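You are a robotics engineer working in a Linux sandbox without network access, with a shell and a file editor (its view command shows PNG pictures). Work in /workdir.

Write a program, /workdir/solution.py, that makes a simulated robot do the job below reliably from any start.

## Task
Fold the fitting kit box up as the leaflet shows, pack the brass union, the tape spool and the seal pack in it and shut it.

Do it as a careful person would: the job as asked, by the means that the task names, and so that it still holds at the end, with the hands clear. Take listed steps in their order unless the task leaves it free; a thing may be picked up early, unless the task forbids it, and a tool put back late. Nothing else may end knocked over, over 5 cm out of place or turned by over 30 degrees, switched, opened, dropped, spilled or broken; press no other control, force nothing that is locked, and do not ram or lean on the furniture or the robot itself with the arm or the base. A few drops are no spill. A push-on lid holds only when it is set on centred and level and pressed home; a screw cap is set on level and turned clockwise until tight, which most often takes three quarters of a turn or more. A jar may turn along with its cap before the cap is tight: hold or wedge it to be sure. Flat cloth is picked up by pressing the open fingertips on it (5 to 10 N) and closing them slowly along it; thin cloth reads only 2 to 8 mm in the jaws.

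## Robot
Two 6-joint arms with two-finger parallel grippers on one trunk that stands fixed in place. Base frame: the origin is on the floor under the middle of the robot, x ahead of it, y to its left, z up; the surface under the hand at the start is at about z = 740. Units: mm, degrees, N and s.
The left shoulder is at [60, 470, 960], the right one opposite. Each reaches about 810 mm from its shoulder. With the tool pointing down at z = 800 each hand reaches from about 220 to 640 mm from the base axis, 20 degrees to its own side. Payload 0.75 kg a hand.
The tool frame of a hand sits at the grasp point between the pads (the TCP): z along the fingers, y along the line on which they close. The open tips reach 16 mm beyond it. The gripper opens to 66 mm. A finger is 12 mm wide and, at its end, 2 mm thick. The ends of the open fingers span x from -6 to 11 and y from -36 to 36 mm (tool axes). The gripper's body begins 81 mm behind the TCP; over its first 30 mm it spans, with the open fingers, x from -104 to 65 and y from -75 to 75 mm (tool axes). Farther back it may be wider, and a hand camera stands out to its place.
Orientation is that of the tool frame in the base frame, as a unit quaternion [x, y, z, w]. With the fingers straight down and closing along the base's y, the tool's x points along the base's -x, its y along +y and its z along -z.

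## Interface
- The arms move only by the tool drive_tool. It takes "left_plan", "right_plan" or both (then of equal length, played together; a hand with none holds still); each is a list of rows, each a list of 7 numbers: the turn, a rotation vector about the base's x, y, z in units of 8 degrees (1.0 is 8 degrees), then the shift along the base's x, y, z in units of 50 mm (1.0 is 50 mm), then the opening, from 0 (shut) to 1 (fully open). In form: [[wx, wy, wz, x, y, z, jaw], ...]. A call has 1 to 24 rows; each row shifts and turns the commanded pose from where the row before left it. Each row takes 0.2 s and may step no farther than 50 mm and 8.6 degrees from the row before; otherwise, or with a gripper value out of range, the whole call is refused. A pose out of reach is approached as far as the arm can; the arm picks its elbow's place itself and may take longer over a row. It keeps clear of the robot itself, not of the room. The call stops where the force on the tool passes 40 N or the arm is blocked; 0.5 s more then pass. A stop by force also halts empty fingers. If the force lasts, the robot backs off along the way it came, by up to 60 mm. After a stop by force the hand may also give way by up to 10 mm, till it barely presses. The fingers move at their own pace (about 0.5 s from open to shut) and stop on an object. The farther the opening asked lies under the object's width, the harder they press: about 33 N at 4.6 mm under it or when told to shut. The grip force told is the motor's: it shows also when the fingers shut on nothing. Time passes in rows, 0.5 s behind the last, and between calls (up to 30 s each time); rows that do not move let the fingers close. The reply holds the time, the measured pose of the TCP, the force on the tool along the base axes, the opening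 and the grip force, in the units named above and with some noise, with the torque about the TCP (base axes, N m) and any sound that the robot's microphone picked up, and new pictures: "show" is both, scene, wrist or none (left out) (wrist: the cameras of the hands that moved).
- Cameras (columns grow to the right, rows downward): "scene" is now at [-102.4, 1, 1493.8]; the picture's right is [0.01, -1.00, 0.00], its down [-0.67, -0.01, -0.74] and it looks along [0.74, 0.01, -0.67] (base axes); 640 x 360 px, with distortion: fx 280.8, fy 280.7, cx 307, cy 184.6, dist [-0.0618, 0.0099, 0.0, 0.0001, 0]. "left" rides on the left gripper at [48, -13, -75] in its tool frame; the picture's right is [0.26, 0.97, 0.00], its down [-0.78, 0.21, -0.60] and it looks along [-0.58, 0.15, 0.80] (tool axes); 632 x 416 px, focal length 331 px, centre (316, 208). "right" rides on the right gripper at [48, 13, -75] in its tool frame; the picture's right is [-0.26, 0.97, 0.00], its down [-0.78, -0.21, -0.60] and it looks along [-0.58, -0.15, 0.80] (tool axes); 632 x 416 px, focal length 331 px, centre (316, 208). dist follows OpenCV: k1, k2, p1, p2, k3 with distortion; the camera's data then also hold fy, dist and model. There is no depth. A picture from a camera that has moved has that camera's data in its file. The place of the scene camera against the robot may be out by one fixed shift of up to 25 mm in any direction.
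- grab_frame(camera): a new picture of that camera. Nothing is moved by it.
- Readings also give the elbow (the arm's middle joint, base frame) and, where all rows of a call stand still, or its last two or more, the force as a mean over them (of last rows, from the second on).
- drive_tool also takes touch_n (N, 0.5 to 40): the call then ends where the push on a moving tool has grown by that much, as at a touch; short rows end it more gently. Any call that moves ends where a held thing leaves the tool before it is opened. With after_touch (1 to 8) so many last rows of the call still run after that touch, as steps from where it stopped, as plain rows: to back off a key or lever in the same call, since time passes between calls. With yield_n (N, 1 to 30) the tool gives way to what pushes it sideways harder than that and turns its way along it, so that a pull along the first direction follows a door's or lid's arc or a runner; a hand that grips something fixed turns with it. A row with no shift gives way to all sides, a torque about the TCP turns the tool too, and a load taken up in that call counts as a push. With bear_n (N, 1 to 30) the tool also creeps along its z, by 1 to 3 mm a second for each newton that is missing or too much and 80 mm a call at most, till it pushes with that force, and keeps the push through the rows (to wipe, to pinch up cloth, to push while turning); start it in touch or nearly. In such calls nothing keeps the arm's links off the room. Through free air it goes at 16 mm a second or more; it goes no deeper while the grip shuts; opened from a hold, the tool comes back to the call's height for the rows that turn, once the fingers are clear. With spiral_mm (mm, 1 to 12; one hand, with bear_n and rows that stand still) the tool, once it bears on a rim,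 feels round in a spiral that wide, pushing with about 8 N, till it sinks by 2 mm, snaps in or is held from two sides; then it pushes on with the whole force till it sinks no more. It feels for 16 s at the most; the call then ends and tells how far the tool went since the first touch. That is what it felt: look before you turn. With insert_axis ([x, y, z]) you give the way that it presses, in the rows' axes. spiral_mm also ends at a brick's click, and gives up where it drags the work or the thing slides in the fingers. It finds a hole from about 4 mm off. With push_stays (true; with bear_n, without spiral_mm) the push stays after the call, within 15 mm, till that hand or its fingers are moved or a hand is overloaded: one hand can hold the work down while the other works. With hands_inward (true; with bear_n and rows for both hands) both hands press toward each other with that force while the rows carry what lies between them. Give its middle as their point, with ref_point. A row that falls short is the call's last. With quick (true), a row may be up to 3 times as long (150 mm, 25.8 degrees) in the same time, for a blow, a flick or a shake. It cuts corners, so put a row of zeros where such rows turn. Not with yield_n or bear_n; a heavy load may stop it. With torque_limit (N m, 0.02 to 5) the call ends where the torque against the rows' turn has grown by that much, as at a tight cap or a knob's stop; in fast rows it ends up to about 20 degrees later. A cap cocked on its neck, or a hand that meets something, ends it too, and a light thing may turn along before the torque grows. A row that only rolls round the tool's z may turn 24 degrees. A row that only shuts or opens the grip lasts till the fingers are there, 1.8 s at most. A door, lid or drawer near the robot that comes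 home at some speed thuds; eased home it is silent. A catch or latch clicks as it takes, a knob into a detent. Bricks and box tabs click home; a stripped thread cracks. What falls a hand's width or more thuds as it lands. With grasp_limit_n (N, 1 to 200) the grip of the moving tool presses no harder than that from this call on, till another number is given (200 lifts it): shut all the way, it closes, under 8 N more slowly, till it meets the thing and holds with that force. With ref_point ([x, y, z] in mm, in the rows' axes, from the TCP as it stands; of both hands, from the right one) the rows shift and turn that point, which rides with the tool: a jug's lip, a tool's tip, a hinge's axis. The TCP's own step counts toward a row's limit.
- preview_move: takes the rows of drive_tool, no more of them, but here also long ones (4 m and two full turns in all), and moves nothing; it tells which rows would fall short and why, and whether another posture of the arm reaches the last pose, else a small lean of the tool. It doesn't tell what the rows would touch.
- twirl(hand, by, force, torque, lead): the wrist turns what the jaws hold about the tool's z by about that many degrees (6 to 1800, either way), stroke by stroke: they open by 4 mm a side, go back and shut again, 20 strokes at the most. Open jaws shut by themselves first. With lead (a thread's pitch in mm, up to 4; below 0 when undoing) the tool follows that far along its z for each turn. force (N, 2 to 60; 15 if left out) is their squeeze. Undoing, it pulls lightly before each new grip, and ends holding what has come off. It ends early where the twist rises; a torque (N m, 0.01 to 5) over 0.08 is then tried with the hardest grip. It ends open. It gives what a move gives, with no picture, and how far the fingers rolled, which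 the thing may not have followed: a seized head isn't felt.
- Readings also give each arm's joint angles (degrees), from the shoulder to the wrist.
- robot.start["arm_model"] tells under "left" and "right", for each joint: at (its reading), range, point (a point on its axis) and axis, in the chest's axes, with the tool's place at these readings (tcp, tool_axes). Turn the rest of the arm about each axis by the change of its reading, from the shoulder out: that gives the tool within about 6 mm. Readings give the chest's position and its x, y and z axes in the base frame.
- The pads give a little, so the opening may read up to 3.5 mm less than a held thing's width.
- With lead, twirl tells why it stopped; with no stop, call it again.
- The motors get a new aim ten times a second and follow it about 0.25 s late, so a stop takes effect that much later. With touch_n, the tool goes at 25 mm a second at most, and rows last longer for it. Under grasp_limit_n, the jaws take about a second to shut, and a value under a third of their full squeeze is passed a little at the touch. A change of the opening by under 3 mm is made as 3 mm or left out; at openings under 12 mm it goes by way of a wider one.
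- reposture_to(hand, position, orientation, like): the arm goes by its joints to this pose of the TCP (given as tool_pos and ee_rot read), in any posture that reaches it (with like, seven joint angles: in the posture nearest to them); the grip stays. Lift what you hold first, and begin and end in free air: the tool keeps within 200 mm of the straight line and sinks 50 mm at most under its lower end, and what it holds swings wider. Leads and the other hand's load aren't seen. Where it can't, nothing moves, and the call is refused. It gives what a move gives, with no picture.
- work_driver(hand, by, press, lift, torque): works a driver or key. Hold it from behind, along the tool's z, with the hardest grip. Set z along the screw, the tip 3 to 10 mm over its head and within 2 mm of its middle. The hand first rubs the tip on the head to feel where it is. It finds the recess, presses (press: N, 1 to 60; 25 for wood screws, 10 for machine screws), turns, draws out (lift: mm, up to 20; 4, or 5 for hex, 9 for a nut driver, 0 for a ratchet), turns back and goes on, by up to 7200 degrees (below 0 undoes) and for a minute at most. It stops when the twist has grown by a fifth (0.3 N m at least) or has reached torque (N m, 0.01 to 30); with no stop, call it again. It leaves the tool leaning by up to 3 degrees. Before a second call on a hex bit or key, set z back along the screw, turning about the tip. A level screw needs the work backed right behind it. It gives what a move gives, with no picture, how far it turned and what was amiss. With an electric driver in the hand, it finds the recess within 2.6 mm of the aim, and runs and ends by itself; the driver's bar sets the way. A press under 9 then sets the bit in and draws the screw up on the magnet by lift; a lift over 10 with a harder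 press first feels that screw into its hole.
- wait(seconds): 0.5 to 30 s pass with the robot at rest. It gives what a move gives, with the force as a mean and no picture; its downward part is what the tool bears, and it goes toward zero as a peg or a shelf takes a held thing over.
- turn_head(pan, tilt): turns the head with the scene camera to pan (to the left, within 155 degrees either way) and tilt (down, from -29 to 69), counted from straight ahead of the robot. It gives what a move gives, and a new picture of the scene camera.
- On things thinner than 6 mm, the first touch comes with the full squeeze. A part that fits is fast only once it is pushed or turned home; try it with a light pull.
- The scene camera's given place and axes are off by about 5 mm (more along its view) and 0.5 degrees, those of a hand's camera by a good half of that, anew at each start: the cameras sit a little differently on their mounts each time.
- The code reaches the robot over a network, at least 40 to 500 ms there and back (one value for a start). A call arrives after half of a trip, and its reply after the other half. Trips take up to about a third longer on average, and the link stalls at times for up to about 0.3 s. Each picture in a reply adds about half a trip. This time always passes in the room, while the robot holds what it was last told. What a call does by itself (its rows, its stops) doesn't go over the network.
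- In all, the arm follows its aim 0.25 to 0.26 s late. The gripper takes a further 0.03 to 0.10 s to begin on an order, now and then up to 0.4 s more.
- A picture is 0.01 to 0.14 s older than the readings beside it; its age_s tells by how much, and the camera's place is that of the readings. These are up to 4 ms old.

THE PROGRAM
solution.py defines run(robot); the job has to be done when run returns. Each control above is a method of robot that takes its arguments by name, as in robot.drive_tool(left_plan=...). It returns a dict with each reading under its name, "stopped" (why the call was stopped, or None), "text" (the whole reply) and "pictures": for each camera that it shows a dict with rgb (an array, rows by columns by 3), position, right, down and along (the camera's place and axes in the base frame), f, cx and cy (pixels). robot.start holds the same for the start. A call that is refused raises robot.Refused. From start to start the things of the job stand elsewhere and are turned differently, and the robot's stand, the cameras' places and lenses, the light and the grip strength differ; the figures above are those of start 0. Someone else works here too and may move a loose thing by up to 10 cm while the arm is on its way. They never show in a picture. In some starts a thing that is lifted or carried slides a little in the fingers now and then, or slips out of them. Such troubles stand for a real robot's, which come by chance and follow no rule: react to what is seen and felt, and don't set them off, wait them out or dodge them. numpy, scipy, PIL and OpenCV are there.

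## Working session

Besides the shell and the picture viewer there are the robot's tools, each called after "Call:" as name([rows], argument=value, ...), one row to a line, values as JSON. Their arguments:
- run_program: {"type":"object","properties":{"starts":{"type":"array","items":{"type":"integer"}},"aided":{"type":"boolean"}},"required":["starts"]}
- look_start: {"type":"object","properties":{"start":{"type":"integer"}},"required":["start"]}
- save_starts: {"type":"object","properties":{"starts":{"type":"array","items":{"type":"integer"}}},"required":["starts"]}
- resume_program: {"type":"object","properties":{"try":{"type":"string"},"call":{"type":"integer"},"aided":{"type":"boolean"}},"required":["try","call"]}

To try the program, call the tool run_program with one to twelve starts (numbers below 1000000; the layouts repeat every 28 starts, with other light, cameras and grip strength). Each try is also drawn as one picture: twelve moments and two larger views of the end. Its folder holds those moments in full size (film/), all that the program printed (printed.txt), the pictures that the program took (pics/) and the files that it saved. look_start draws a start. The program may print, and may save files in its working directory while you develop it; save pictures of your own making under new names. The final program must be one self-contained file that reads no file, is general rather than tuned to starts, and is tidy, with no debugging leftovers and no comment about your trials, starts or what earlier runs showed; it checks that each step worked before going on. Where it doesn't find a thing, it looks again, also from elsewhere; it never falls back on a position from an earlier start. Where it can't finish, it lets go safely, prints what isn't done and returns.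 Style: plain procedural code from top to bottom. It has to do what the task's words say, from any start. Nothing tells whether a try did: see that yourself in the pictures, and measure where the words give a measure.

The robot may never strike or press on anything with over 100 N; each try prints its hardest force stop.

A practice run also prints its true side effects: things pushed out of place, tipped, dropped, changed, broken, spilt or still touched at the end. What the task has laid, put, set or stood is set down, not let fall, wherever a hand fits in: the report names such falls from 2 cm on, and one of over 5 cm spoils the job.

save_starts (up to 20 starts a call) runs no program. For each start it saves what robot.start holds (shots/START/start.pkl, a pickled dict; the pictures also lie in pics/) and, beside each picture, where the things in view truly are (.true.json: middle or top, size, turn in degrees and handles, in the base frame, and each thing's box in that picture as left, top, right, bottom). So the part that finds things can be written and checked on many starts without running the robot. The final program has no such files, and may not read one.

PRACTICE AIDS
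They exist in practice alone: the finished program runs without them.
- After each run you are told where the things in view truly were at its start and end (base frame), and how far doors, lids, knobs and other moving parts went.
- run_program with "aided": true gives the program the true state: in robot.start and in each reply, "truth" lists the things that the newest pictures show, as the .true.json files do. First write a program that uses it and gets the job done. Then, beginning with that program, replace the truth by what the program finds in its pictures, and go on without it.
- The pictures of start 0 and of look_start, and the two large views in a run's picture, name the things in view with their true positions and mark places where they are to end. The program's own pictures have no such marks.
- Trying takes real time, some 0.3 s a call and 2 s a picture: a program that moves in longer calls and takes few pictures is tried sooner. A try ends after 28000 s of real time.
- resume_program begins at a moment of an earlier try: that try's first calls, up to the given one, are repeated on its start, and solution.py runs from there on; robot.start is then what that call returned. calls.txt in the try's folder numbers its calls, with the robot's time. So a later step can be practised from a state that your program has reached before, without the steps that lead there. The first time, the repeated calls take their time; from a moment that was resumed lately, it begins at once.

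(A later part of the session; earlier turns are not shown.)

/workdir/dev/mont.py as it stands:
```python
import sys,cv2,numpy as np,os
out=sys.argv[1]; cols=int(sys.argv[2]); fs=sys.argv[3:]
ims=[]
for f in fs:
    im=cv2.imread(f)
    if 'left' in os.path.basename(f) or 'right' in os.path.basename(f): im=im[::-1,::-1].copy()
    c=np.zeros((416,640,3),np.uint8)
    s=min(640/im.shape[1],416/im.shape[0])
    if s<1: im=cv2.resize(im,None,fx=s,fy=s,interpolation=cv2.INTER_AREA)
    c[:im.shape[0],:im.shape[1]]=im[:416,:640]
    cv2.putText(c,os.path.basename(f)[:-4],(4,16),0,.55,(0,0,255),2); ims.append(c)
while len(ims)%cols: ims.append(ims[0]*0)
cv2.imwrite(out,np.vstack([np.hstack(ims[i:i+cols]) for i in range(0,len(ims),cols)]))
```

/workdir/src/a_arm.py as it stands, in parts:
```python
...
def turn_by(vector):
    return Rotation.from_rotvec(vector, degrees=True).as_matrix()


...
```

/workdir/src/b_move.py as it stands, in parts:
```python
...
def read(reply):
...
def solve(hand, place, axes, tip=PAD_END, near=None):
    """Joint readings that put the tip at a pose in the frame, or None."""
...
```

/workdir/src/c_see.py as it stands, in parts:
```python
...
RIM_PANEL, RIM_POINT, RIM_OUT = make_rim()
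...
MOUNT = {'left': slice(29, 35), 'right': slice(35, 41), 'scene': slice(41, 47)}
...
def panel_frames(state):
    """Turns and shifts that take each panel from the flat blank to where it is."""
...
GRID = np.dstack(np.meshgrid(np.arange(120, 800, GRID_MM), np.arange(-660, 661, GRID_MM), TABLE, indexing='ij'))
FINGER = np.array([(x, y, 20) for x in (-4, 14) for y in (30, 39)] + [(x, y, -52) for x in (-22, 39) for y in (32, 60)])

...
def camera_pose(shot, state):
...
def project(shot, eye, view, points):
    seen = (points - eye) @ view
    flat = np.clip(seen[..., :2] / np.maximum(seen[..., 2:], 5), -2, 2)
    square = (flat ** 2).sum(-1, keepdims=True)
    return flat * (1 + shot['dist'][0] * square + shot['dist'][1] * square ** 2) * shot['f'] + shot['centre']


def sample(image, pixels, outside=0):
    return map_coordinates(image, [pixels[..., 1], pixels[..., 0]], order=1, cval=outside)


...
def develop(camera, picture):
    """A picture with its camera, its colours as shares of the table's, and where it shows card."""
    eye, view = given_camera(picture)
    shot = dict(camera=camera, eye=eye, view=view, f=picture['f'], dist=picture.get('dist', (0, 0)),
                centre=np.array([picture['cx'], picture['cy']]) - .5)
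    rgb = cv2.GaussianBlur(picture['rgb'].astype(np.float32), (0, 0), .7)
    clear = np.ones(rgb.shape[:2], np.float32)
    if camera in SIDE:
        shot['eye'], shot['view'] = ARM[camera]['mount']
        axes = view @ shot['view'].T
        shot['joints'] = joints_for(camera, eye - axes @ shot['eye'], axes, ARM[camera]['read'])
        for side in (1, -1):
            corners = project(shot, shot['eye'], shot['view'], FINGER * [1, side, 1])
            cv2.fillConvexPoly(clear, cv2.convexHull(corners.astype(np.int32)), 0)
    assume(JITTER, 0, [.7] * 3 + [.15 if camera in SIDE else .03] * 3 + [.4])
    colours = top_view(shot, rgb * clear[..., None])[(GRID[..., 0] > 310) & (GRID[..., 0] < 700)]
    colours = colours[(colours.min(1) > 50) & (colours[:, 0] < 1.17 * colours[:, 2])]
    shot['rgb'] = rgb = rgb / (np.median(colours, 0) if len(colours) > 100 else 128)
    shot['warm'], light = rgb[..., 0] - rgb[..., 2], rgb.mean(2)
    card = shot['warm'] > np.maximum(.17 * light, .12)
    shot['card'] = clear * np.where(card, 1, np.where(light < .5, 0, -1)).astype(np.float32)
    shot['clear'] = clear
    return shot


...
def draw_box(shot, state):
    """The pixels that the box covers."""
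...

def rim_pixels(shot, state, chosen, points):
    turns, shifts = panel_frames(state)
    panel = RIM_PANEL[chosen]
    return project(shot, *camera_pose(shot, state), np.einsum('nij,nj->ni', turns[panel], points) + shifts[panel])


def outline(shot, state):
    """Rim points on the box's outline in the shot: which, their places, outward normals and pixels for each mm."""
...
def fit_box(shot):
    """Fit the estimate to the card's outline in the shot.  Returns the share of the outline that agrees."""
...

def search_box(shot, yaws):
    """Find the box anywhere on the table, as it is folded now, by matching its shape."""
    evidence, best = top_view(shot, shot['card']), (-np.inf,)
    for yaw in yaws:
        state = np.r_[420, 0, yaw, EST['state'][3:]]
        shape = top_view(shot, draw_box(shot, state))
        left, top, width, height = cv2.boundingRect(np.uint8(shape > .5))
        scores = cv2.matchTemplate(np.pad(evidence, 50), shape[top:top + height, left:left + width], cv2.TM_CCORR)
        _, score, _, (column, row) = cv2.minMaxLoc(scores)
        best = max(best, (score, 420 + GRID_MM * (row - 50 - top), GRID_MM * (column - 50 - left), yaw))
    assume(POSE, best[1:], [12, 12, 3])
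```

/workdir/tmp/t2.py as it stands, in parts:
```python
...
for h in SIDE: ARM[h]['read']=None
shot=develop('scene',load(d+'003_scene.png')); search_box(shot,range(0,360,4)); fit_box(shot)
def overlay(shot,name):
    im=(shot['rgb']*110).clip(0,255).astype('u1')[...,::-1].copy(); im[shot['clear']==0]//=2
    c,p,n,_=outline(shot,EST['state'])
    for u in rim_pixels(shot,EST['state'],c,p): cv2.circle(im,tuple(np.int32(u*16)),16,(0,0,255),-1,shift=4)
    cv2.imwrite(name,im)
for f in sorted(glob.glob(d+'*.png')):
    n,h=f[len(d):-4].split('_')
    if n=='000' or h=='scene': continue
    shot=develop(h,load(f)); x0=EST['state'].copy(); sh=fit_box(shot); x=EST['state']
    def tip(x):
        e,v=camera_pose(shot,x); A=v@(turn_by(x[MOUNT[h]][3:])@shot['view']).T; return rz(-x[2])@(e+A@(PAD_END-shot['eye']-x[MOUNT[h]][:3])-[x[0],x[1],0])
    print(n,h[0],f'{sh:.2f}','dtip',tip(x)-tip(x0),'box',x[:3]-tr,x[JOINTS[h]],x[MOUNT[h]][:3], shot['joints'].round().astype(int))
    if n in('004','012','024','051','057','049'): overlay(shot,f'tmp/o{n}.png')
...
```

```bash
cd /workdir && python3 - <<'P'
s=open('src/c_see.py').read()
i=s.index('def rim_pixels'); j=s.index('def search_box')
s=s[:i]+'''def edge_normals(pixels, along, out):
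    normals = (along - pixels)[:, ::-1] * [1, -1]
    return normals * (np.sign(((out - pixels) * normals).sum(1)) / (np.linalg.norm(normals, axis=1) + 1e-9))[:, None]


def rim_pixels(shot, state, panel, points):
    turns, shifts = panel_frames(state)
    return project(shot, *camera_pose(shot, state), np.einsum('nij,nj->ni', turns[panel], points) + shifts[panel])


def card_edges(shot, state):
    """The box's outline in the shot: its pixels for any state, their normals, and how well an edge there shows."""
    turns, shifts = panel_frames(state)
    turns, shifts = turns[RIM_PANEL], shifts[RIM_PANEL]
    to_eye = camera_pose(shot, state)[0] - shifts - np.einsum('nij,nj->ni', turns, RIM_POINT)
    distance = np.linalg.norm(to_eye, axis=1)
    facing = (to_eye * turns[:, :, 2]).sum(1) / distance
    points = RIM_POINT + 1.5 * np.sign(facing)[:, None] * Z
    pixels, along, out = (rim_pixels(shot, state, RIM_PANEL, points + d) for d in (0, np.cross(RIM_OUT, Z), RIM_OUT))
    normals = edge_normals(pixels, along, out)
    thickness = 3 * shot['f'] / distance[:, None] + 1.5
    chosen = ((abs(facing) > .15) & (sample(draw_box(shot, state), pixels + normals * thickness, 1) < .1)
              & (sample(shot['clear'], pixels) > .9))

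    def contrast(profile, half):
        inside, beyond = profile('card', -half - 1), profile('card', half + thickness[chosen])
        drop = profile('warm', -half) - profile('warm', half)
        return drop * (inside > .5) * (beyond < -.5), (inside != 0) & (beyond != 0)

    return lambda guess: rim_pixels(shot, guess, RIM_PANEL[chosen], points[chosen]), normals[chosen], contrast


def finger_edges(shot, state):
    """The same for the open fingers in their own camera's shot."""
    points, along, out = (np.array([np.multiply(v, [1, side, 1]) for side in (1, -1) for v in column]) for column in zip(
        *[(point, np.subtract(end, start), outward) for start, end, outward, count in FINGER_EDGES
          for point in np.linspace(start, end, count + 2)[1:-1]]))

    def pixels(guess, shift=0):
        fault = guess[MOUNT[shot['camera']]]
        return project(shot, shot['eye'] + fault[:3], turn_by(fault[3:]) @ shot['view'], points + shift)

    def contrast(profile, half):
        inside = profile('light', -half - 1)
        return (profile('light', half) - profile('light', -half)) * (inside > 0) * (inside < .7), inside > 0

    return pixels, edge_normals(pixels(state), pixels(state, along / 20), pixels(state, out)), contrast


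def fit(shot, edges=card_edges):
    """Fit the estimate to edges in the shot.  Returns the share of them that agrees; a poor fit is not kept."""
    prior, cover = EST['state'], EST['cover']
    state, knowledge, steps = prior.copy(), np.linalg.inv(cover), np.linspace(-1, 1, 41)
    for narrowing in (1, .8, .55, .35, .2, .1, .05, 0, 0):
        pixels, normals, contrast = edges(shot, state)
        if len(normals) < 30:
            return 0
        expected = pixels(state)
        slopes = np.array([((pixels(state + step) - expected) * normals).sum(1) + step[-1]
                           for step in .01 * np.eye(len(state))]).T / .01
        reach = np.clip(2.5 * narrowing * np.sqrt(((slopes @ cover) * slopes).sum(1)), 2.5, 60)
        offsets = reach[:, None] * steps

        def profile(image, shift):
            return sample(shot[image], expected[:, None] + normals[:, None] * (offsets + state[-1] + shift)[..., None])

        strength, in_view = contrast(profile, np.maximum(reach / 20, .8)[:, None])
        strength = strength * (1 - .4 * steps ** 2)
        miss, found = offsets[np.arange(len(offsets)), strength.argmax(1)], strength.max(1) > .07
        tolerance, change = np.maximum(reach / 4, .6), np.zeros(len(state))
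        for _ in range(4):
            weight = .3 * found / (tolerance ** 2 + (miss - slopes @ change) ** 2)
            gained = knowledge + slopes.T @ (slopes * weight[:, None])
            change = np.linalg.solve(gained, slopes.T @ (weight * miss) + knowledge @ (prior - state))
        state = state + change
    in_view = in_view[:, len(steps) // 2]
    share = (found & (abs(miss) < 1.2) & in_view).sum() / max(in_view.sum(), 30)
    if share > .5:
        EST.update(state=state, cover=np.linalg.inv(gained))
    return share


'''+s[j:]
s=s.replace("""FINGER = np.array([(x, y, 20) for x in (-4, 14) for y in (30, 39)] + [(x, y, -52) for x in (-22, 39) for y in (32, 60)])""",
"""# An open finger in tool axes: a hull round it, and its straight edges (from, to, outward, number of points).
FINGER = np.array([(x, y, 19) for x in (-5, 12) for y in (30, 38)] + [(x, y, -40) for x in (-24, 24) for y in (33, 62)])
FINGER_EDGES = (((-1.45, 33, 16), (-14.74, 36.36, -24), -X, 12), ((-1.45, 33, 16), (8.56, 33, 16), Z, 5),
                ((8.56, 34.29, 16), (16.84, 50.77, -24), X + Y, 12))""")
s=s.replace("""    shot['warm'], light = rgb[..., 0] - rgb[..., 2], rgb.mean(2)
    card = shot['warm'] > np.maximum(.17 * light, .12)
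    shot['card'] = clear * np.where(card, 1, np.where(light < .5, 0, -1)).astype(np.float32)
    shot['clear'] = clear
""","""    warm, light = rgb[..., 0] - rgb[..., 2], rgb.mean(2)
    card = np.where(warm > np.maximum(.17 * light, .12), 1, np.where(light < .5, 0, -1))
    shot.update(warm=warm, light=light, clear=clear, card=clear * np.float32(card))
""")
open('src/c_see.py','w').write(s)
s=open('tmp/t2.py').read()
s=s.replace("fit_box(shot)\ndef","fit(shot)\ndef").replace("sh=fit_box(shot)","sf=fit(shot,finger_edges) if h not in done else 0; done.add(h); sh=fit(shot)").replace("for f in sorted(","done=set()\nfor f in sorted(").replace("f'{sh:.2f}'","f'{sf:.2f} {sh:.2f}'")
s=s.replace("c,p,n,_=outline(shot,EST['state'])\n    for u in rim_pixels(shot,EST['state'],c,p):","for u in np.vstack([e(shot,EST['state'])[0](EST['state']) for e in (card_edges,finger_edges)]):")
open('tmp/t2.py','w').write(s)
P
for s in 13 4; do python3 tmp/t2.py $s | awk '{c[$2]++; if (c[$2]<=4 || c[$2]%9==0 || /^\[/) print}' | cut -c1-200; done;  python3 dev/mont.py tmp/m.png 2 tmp/o004.png tmp/o051.png
```

```text
004 l 1.00 0.99 dtip [11.2  3.8 -0. ] box [-1.3  0.1 -0.1] [ 0.3 -0.   0.  -0.5  0.  -4.1] [ 3.3 -0.7 -0.8] [ 50  20 101   4  44 -22]
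005 l 0.00 0.95 dtip [-0.6  0.2  0.3] box [-1.3  0.6 -0.2] [ 0.2 -0.1  0.1 -0.5  0.  -4.3] [ 3.4 -0.7 -0.8] [58 32 84  1 46 -9]
007 l 0.00 0.97 dtip [-0.1  0.   0. ] box [-1.3  0.7 -0.2] [ 0.2 -0.1  0.1 -0.5  0.  -4.3] [ 3.4 -0.7 -0.8] [58 32 85  0 47 -9]
008 l 0.00 0.99 dtip [-0.1 -0.3 -0. ] box [-1.7  0.6 -0.1] [ 0.2 -0.1  0.1 -0.5  0.  -4.2] [ 3.3 -0.7 -0.8] [53 32 88 16 53 15]
014 l 0.00 0.98 dtip [ 0.2 -0.2 -0.2] box [-1.9  0.2 -0.1] [ 0.2 -0.1  0.1 -0.4  0.1 -4.3] [ 3.3 -0.9 -0.7] [55 34 86  8 52 43]
026 l 0.00 1.00 dtip [-0.  -0.1  0. ] box [-1.7  0.2 -0.2] [ 0.2 -0.1  0.1 -0.3  0.1 -4.6] [ 3.4 -1.  -0.6] [ 60  28 107   6  24  64]
039 l 0.00 0.98 dtip [0.1 0.1 0.1] box [-2.5  1.3 -0.2] [ 0.2 -0.3  0.6 -0.3 -0.1 -4.5] [ 3.4 -1.  -0.5] [ 36  32  82  15  63 -56]
049 r 1.00 0.99 dtip [ 2.1 -6.5  2.8] box [-1.7  1.9 -0.1] [ 0.2 -0.2 -0.3  1.1 -0.2  5.2] [-2.6 -0.9  5. ] [ 45  17 101   0  64   8]
051 r 0.00 0.99 dtip [-0.6 -0.6 -0. ] box [-1.1  2.3 -0. ] [ 0.2 -0.1 -0.4  1.  -0.3  5.2] [-2.6 -0.9  5. ] [58 24 84 10 63 26]
052 r 0.00 0.99 dtip [-0.1 -0.4  0.1] box [-1.1  2.3 -0. ] [ 0.2 -0.1 -0.4  1.  -0.4  5.3] [-2.6 -0.9  5. ] [58 26 83  7 61 26]
053 r 0.00 0.97 dtip [ 0.7  0.3 -0.7] box [-0.5  2.8  0. ] [ 0.2 -0.  -0.5  1.1 -0.3  5.1] [-2.6 -0.8  5. ] [46 36 77  2 69 44]
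060 r 0.00 1.00 dtip [ 0.2 -0.6  0.4] box [-0.5  2.7  0. ] [ 0.3 -0.  -0.4  1.  -0.4  5.2] [-2.6 -0.8  5.1] [ 52  33  81   5  66 -10]
072 r 0.00 0.99 dtip [-0.   0.3  0.2] box [-0.6  2.3  0. ] [ 0.3 -0.2 -0.2  0.8 -0.6  5.4] [-2.8 -1.   4.9] [ 64  42  60 -12  58 116]
084 r 0.00 1.00 dtip [ 0.7  0.1 -0.4] box [0.  2.5 0.1] [ 0.3 -0.2 -0.2  0.8 -0.6  5.3] [-2.8 -0.9  5. ] [ 39  43  54   3  85 -72]
[-0.1, -0.26, 0.43, -0.32, -0.07, -4.55, 0.29, -0.15, -0.21, 0.78, -0.68, 5.31, 3.39, -0.98, -0.41, -0.2, -0.04, -0.23, -2.79, -0.86, 5.05, 0.02, 0.35, -0.13, 5.96, 5.94, 8.88, 0.01, -0.22, 0.16]
[0.05, 0.1, 0.16, 0.06, 0.09, 0.14, 0.06, 0.08, 0.12, 0.04, 0.06, 0.12, 0.11, 0.17, 0.28, 0.05, 0.05, 0.1, 0.09, 0.15, 0.26, 0.04, 0.04, 0.09, 4.9, 4.9, 3.33, 0.25, 0.3, 0.19]
004 l 1.00 0.98 dtip [ 8.1 -4.1 -1.8] box [-4.9 -3.7  0.1] [ 0.1 -0.   0.2  0.6  0.9 -0.1] [-0.3  2.2  1. ] [ 50  21 100   3  44 -21]
005 l 0.00 0.99 dtip [-1.3  0.9  0.4] box [-6.4 -2.1 -0. ] [ 0.  -0.1  0.3  0.8  1.2 -0.2] [-0.3  2.3  1. ] [58 32 84  1 46 -9]
007 l 0.00 0.97 dtip [-0.3 -0.2  0.1] box [-6.6 -2.1 -0. ] [-0.  -0.1  0.3  0.8  1.2 -0.3] [-0.3  2.3  1. ] [59 35 81 -2 47 -9]
008 l 0.00 1.00 dtip [ 0.4  0.1 -0. ] box [-6.6 -1.8 -0.1] [-0.  -0.1  0.3  0.9  1.2 -0.5] [-0.3  2.2  1. ] [43 27 98  0 58 14]
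014 l 0.00 1.00 dtip [ 0.1 -0.  -0.1] box [-7.3 -1.6 -0.1] [-0.1 -0.2  0.3  1.1  1.4 -0.6] [-0.3  2.   1.1] [59 38 86  0 54 36]
026 l 0.00 1.00 dtip [ 0.3 -0.2 -0.2] box [-7.2 -1.2 -0.1] [-0.1 -0.2  0.3  1.1  1.4 -0.7] [-0.3  1.9  1.1] [ 40  23 109   3  33   0]
038 l 0.00 0.99 dtip [0.2 0.1 0.2] box [-6.9 -1.8 -0.2] [-0.1 -0.1  0.1  1.1  1.6 -0.8] [-0.2  1.9  1.1] [ 35  16 118  14  40 -39]
053 r 0.98 1.00 dtip [ 6.8 -3.3  0.7] box [-2.5  1.9  0.5] [ 0.8 -0.2  0.1 -0.6 -1.3  0.1] [-3.1 -1.   4.5] [ 45  17 100   0  64   9]
054 r 0.00 1.00 dtip [ 1.5 -1.4 -0.8] box [-1.7  2.5  0.6] [ 1.1 -0.  -0.  -0.9 -1.3  0.4] [-3.1 -1.1  4.6] [58 25 83 10 63 26]
055 r 0.00 1.00 dtip [ 0.7 -0.7 -0.1] box [-1.5  2.7  0.6] [ 1.1 -0.  -0.1 -1.  -1.4  0.5] [-3.1 -1.1  4.6] [59 27 84 12 61 29]
057 r 0.00 1.00 dtip [ 1.  -0.4  0.1] box [-1.1  2.9  0.6] [ 1.2 -0.  -0.1 -1.1 -1.4  0.5] [-3.2 -1.1  4.6] [ 55  22 104  -1  53  35]
063 r 0.00 0.99 dtip [-0.   0.1  0. ] box [-1.   3.   0.7] [ 1.2 -0.  -0.  -1.1 -1.5  0.6] [-3.2 -1.2  4.6] [ 64  41  66  -1  75 -24]
075 r 0.00 1.00 dtip [-0.3  0.  -0. ] box [-0.4  3.6  0.7] [ 1.2  0.1 -0.2 -1.2 -1.7  0.5] [-3.3 -1.3  4.5] [ 41  44  56   1  85 -74]
086 r 0.00 0.99 dtip [ 0.2  0.3 -0.3] box [-0.4  3.6  0.7] [ 1.2  0.1 -0.1 -1.3 -1.7  0.6] [-3.3 -1.3  4.5] [ 14  21 109  48  68 -47]
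[-1.06, -0.11, 0.08, 1.11, 1.6, -0.85, 1.2, 0.15, -0.28, -1.31, -1.6, 0.63, -0.23, 1.92, 1.21, -0.29, 0.27, 0.06, -3.25, -1.28, 4.43, 0.04, 0.18, -0.17, 1.45, 2.21, 15.45, -0.06, -0.19, 0.6]
[0.05, 0.1, 0.15, 0.05, 0.08, 0.12, 0.06, 0.07, 0.11, 0.05, 0.06, 0.11, 0.09, 0.16, 0.28, 0.04, 0.04, 0.09, 0.09, 0.14, 0.25, 0.04, 0.04, 0.09, 5.42, 5.41, 3.41, 0.28, 0.33, 0.21]
```

View /workdir/tmp/m.png

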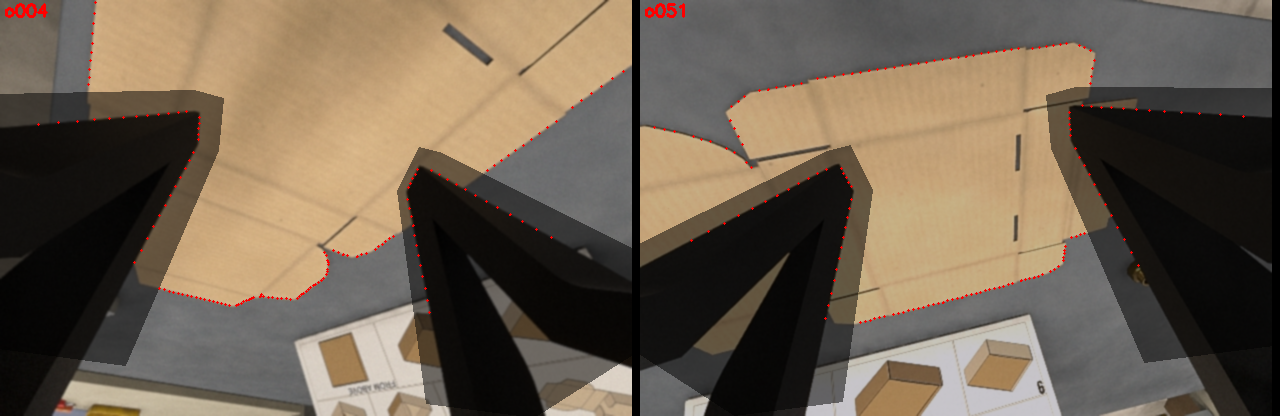

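```bash
cd /workdir; ls; ls src dev tmp | head -120; wc -l src/* dev/*.py; cat src/a_arm.py
```

```text
dev
pics
runs
shots
solution.py
src
start0
tmp
dev:
dry.py
e10.py
e11.py
e12.py
e6.py
e7.py
e8.py
e9.py
exp.py
fitoutline.py
flat.py
geo.py
kin.py
mk.sh
mont.py
mot.py
old
rect.py
steps.py

src:
a_arm.py
b_move.py
c_see.py

tmp:
a.png
cal.pkl
col.py
f13left.png
f13right.png
f4left.png
f4right.png
kp.py
kp2.py
lay.py
lg.py
m.png
o004.png
o012.png
o024.png
o049.png
o051.png
o057.png
plat.py
q.py
q1.py
rect.py
scenes0.png
scenes18.png
scenes27.png
scenes9.png
t.py
t1.py
t2.py
t3.py
t4.py
  129 src/a_arm.py
  159 src/b_move.py
  272 src/c_see.py
   49 dev/dry.py
   11 dev/e10.py
    8 dev/e11.py
   12 dev/e12.py
   11 dev/e6.py
   15 dev/e7.py
   12 dev/e8.py
    8 dev/e9.py
   42 dev/exp.py
   81 dev/fitoutline.py
   51 dev/flat.py
   29 dev/geo.py
   38 dev/kin.py
   13 dev/mont.py
   73 dev/mot.py
   19 dev/rect.py
  193 dev/steps.py
 1225 total
"""Fold the fitting kit box, pack the three parts in it and shut it.

Lengths are in mm, angles in degrees, forces in N.  The box frame has its origin on the table
under the middle of the floor, y toward the lid and z up.  The left hand works at the front
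wall and the right hand at the lid; if the blank lies the other way round, all readings and
commands are mirrored.
"""
import re

import cv2
import numpy as np
from scipy.ndimage import map_coordinates
from scipy.spatial.transform import Rotation

X, Y, Z = np.eye(3)
TABLE = 740.0
SIDE = {'left': 1, 'right': -1}
OTHER = {'left': 'right', 'right': 'left'}

LINK = {}   # the robot, its last reply and whether all is mirrored
ARM = {}    # for each hand: readings, present aim and rows not yet sent
FRAME = {}  # the frame on the table in which moves are given
EST = {}    # estimate of the box and of the errors of arms and cameras, with its covariance


# ---------------------------------------------------------------- geometry of the arms

UPPER_ARM, ELBOW_KINK, FOREARM, HAND = np.hypot(300, 60), np.degrees(np.arctan2(60, 300)), 300.0, 199.7
JOINT_RANGE = np.array([[-173, 173], [-102, 68], [4, 176], [-173, 173], [-103, 124], [-173, 173]])
JOINT_FRICTION = np.array([.17, .68, .45, .12, .15, .28])  # lag behind the command, degrees
JOINT_SAG = np.array([0, .15, .16, .75, .3, 0])            # degrees for each N m of weight
JOINT_STIFFNESS = np.array([78, 220, 230, 52, 88, 20.0])   # N m for each radian


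def cos_sin(angle):
    return np.cos(np.radians(angle)), np.sin(np.radians(angle))


def rx(angle):
    c, s = cos_sin(angle)
    return np.array([[1, 0, 0], [0, c, -s], [0, s, c]])


def ry(angle):
    c, s = cos_sin(angle)
    return np.array([[c, 0, s], [0, 1, 0], [-s, 0, c]])


def rz(angle):
    c, s = cos_sin(angle)
    return np.array([[c, -s, 0], [s, c, 0], [0, 0, 1]])


def turn_by(vector):
    return Rotation.from_rotvec(vector, degrees=True).as_matrix()


def turn_between(start, end):
    return Rotation.from_matrix(end @ start.T).as_rotvec(degrees=True)


def wrap(angle):
    return (angle + 180) % 360 - 180


def heading(vector):
    return np.degrees(np.arctan2(vector[1], vector[0]))


def tool(azimuth, tilt, roll):
    """Tool axes with the fingers tilted from straight down toward the azimuth."""
    return rz(azimuth) @ ry(-tilt) @ np.diag([-1.0, 1, -1]) @ rz(roll)


def shoulder(hand):
    return np.array([60, 470 * SIDE[hand], 960.0])


def chain(hand, q):
    """Place and axes of the tool, and a point on each joint's axis with its direction."""
    s = SIDE[hand]
    base = rz(-s * q[0])
    upper = base @ ry(q[1])
    fore = upper @ ry(q[2])
    rolled = fore @ rz(-s * q[3])
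    axes = rolled @ ry(q[4]) @ rz(-s * q[5])
    elbow = shoulder(hand) + upper @ [60, 0, 300]
    wrist = elbow + fore[:, 2] * FOREARM
    points = np.array([shoulder(hand)] * 2 + [elbow] * 2 + [wrist] * 2)
    directions = np.array([-s * Z, base[:, 1], base[:, 1], -s * fore[:, 2], rolled[:, 1], -s * axes[:, 2]])
    return wrist + axes[:, 2] * HAND, axes, points, directions


def tool_pose(hand, q):
    return chain(hand, q)[:2]


def joints_for(hand, place, axes, near=None):
    """Joint angles for a tool pose, or None where the arm is too short."""
    s = SIDE[hand]
    wrist = place - axes[:, 2] * HAND - shoulder(hand)
    span = np.linalg.norm(wrist)
    if not 20 < span < UPPER_ARM + FOREARM - .01:
        return None
    lift = np.degrees(np.arctan2(np.hypot(*wrist[:2]), wrist[2])
                      - np.arccos((UPPER_ARM ** 2 + span ** 2 - FOREARM ** 2) / (2 * UPPER_ARM * span))) - ELBOW_KINK
    bend = 180 + ELBOW_KINK - np.degrees(np.arccos((UPPER_ARM ** 2 + FOREARM ** 2 - span ** 2) / (2 * UPPER_ARM * FOREARM)))
    rest = (rz(heading(wrist)) @ ry(lift + bend)).T @ axes
    twist, roll = -s * heading(rest[:, 2]), -s * heading([-rest[2, 0], rest[2, 1]])
    pitch = np.degrees(np.arccos(np.clip(rest[2, 2], -1, 1)))
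    plain = np.array([-s * heading(wrist), lift, bend, twist, pitch, roll])
    flipped = np.r_[plain[:3], wrap(twist + 180), -pitch, wrap(roll + 180)]
    return plain if near is None else min(plain, flipped, key=lambda q: abs(q - near).sum())


def joint_torques(hand, q, point, force):
    """Torques in N m of a force at a point of the tool."""
    _, _, points, directions = chain(hand, q)
    return (np.cross(point - points, force) * directions).sum(1) / 1000


def unloaded(hand, q):
    """The joint command under which the arm's own weight leaves it at q."""
    _, axes, points, _ = chain(hand, q)
    weight = np.zeros(6)
    for kg, centre, joints in ((.8, .32 * points[1] + .68 * points[2], 2), (.75, .45 * points[2] + .55 * points[4], 3),
                               (.85, points[4] + axes @ [-8, 0, 85], 6)):
        weight[:joints] += joint_torques(hand, q, centre, -9.81 * kg * Z)[:joints]
    return q - JOINT_SAG * weight
```

```bash
cd /workdir; cat src/b_move.py
```

```text
# ---------------------------------------------------------------- moving

PAD_END = (5, 0, 16)  # between the ends of the fingers, in tool axes; y counts for the full opening


def real_name(camera):
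    return OTHER.get(camera, camera) if LINK['mirror'][1, 1] < 0 else camera


def read(reply):
    mirror = LINK['mirror']
    LINK['reply'] = reply
    for hand in SIDE:
        name = real_name(hand)
        coarse = np.delete(reply[name + '_joint angles'], 2)
        axes = mirror @ Rotation.from_quat(reply[name + '_ee_rot']).as_matrix() @ mirror
        q = joints_for(hand, mirror @ reply[name + '_tool_pos'], axes, coarse)
        ARM[hand].update(read=coarse if q is None else q, width=reply[name + '_grip_width'])


def aim_at_present(hand):
    arm = ARM[hand]
    arm.update(aim=arm['read'], sent=tool_pose(hand, unloaded(hand, arm['read'])), force=np.zeros(3),
               slack=np.zeros(6), rows=[])


def connect(robot, reply, mirrored):
    LINK.update(robot=robot, mirror=np.diag([1.0, -1 if mirrored else 1, 1]))
    for hand in SIDE:
        ARM[hand] = dict(jaw=1.0, grip=1.0, tip=np.array(PAD_END, float))
    read(reply)
    for hand in SIDE:
        aim_at_present(hand)
    work_at(0, 0, 0)


def work_at(x, y, yaw):
    FRAME.update(origin=np.array([x, y, TABLE]), axes=rz(yaw))


def joint_error(hand):
    return EST['state'][JOINTS[hand]]


def tip_pose(hand, which='read'):
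    """Place of the hand's working tip and its tool axes in the frame, as read or as aimed."""
    arm = ARM[hand]
    place, axes = tool_pose(hand, arm[which] + joint_error(hand))
    place = place + axes @ (arm['tip'] * [1, arm['jaw'], 1])
    return FRAME['axes'].T @ (place - FRAME['origin']), FRAME['axes'].T @ axes


def tip_at(hand, which='read'):
    return tip_pose(hand, which)[0]


def solve(hand, place, axes, tip=PAD_END, near=None):
    """Joint readings that put the tip at a pose in the frame, or None."""
    axes = FRAME['axes'] @ axes
    q = joints_for(hand, FRAME['origin'] + FRAME['axes'] @ place - axes @ tip, axes, near)
    if q is None:
        return None
    q = q - joint_error(hand)
    return q if (q > JOINT_RANGE[:, 0]).all() and (q < JOINT_RANGE[:, 1]).all() else None


def add_row(hand, q, jaw, force):
    """Queue the command under which the soft arm comes to q and pushes with the force."""
    arm = ARM[hand]
    arm['slack'] = np.clip(arm['slack'] + 4 * (q - arm['aim']), -JOINT_FRICTION, JOINT_FRICTION)
    place, axes = tool_pose(hand, q)
    load = joint_torques(hand, q, place + axes @ (arm['tip'] * [1, jaw, 1]), force)
    arm.update(aim=q, jaw=jaw, force=force)
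    arm['rows'].append((*tool_pose(hand, unloaded(hand, q) + arm['slack'] + np.degrees(load / JOINT_STIFFNESS)), jaw))


def line(hand, place=None, axes=None, jaw=None, force=None, tip=None, mm=30, deg=6, rows=1):
    """Queue a straight move of the tip, at most mm and deg a row; what is left out stays."""
    arm = ARM[hand]
    if tip is not None:
        arm['tip'] = np.array(tip, float)
    (place0, axes0), jaw0, force0 = tip_pose(hand, 'aim'), arm['jaw'], arm['force']
    shift = np.zeros(3) if place is None else place - place0
    turn = np.zeros(3) if axes is None else turn_between(axes0, axes)
    jaw = jaw0 if jaw is None else jaw
    force = force0 if force is None else FRAME['axes'] @ force
    count = int(np.ceil(max(np.linalg.norm(shift) / mm, np.linalg.norm(turn) / deg, rows)))
    for t in np.arange(1, count + 1) / count:
        opening = jaw0 + (jaw - jaw0) * t
        q = solve(hand, place0 + shift * t, turn_by(turn * t) @ axes0, arm['tip'] * [1, opening, 1], arm['aim'])
        if q is None or abs(q - arm['aim']).max() > 60:
            raise RuntimeError(f'the {real_name(hand)} hand cannot reach its work')
        add_row(hand, q, opening, force0 + (force - force0) * t)


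def swing(hand, place, axes, jaw, tip=PAD_END):
    """Queue a move through free air, joint by joint."""
    arm = ARM[hand]
    arm['tip'] = np.array(tip, float)
    start, end = arm['aim'], solve(hand, np.array(place, float), axes, arm['tip'] * [1, jaw, 1])
    if end is None:
        raise RuntimeError(f'the {real_name(hand)} hand cannot reach its work')
    poses = [tool_pose(hand, q) for q in np.linspace(start, end, 11)]
    count = 1 + int(max(max(np.linalg.norm(b[0] - a[0]) / 4, np.linalg.norm(turn_between(a[1], b[1])) / .8)
                        for a, b in zip(poses, poses[1:])))
    for q in np.linspace(start, end, count + 1)[1:]:
        add_row(hand, q, jaw, np.zeros(3))


def next_plans(aims, first):
    """The plans of one call from the first aim on, and the number of the aim behind each row."""
    mirror = LINK['mirror']
    plans, numbers = {hand: [] for hand in aims}, []
    for number in range(first, max(map(len, aims.values()))):
        steps = {hand: (turn_between(ARM[hand]['sent'][1], aim[number][1]), aim[number][0] - ARM[hand]['sent'][0])
                 for hand, aim in aims.items()}
        parts = 1 + int(max(max(np.linalg.norm(turn) / 8.5, np.linalg.norm(shift) / 49.5) for turn, shift in steps.values()))
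        if numbers and len(numbers) + parts > 24:
            break
        for hand, (turn, shift) in steps.items():
            row = np.r_[mirror[1, 1] * mirror @ turn / 8 / parts, mirror @ shift / 50 / parts, aims[hand][number][2]]
            plans[hand] += [row.tolist()] * parts
            ARM[hand].update(sent=aims[hand][number][:2], grip=aims[hand][number][2])
        numbers += [number] * parts
    return {real_name(hand) + '_plan': plan for hand, plan in plans.items()}, numbers


def go(settle=0, **options):
    """Play the queued rows of both hands together.  Returns the text of the replies."""
    count = max(len(arm['rows']) for arm in ARM.values()) + settle
    moving = [hand for hand in SIDE if ARM[hand]['rows']]
    aims = {}
    for hand, arm in ARM.items():
        rows = arm['rows'] or [(*arm['sent'], arm['grip'])]
        aims[hand], arm['rows'] = rows + rows[-1:] * (count - len(rows)), []
    done, text = 0, ''
    while done < count:
        plans, numbers = next_plans({hand: aims[hand] for hand in moving}, done)
        read(LINK['robot'].drive_tool(**plans, **options))
        done, stop = numbers[-1] + 1, LINK['reply']['stopped']
        text += LINK['reply']['text']
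        if stop and 'left the tool' in stop:
            # Card that slips on in the jaws ends the call and lets both hands go slack: take up the rows again.
            row = re.search(r'row (\d+)', stop)
            done = min(numbers[min(int(row[1]), len(numbers)) - 1] + 1 if row else done, count - 1)
            moving = list(SIDE)
            for hand, arm in ARM.items():
                arm['sent'] = tool_pose(hand, unloaded(hand, arm['read']))
        elif stop:
            for hand in SIDE:
                aim_at_present(hand)
            raise RuntimeError(stop)
    return text


def wait(seconds):
    read(LINK['robot'].wait(seconds=seconds))
```

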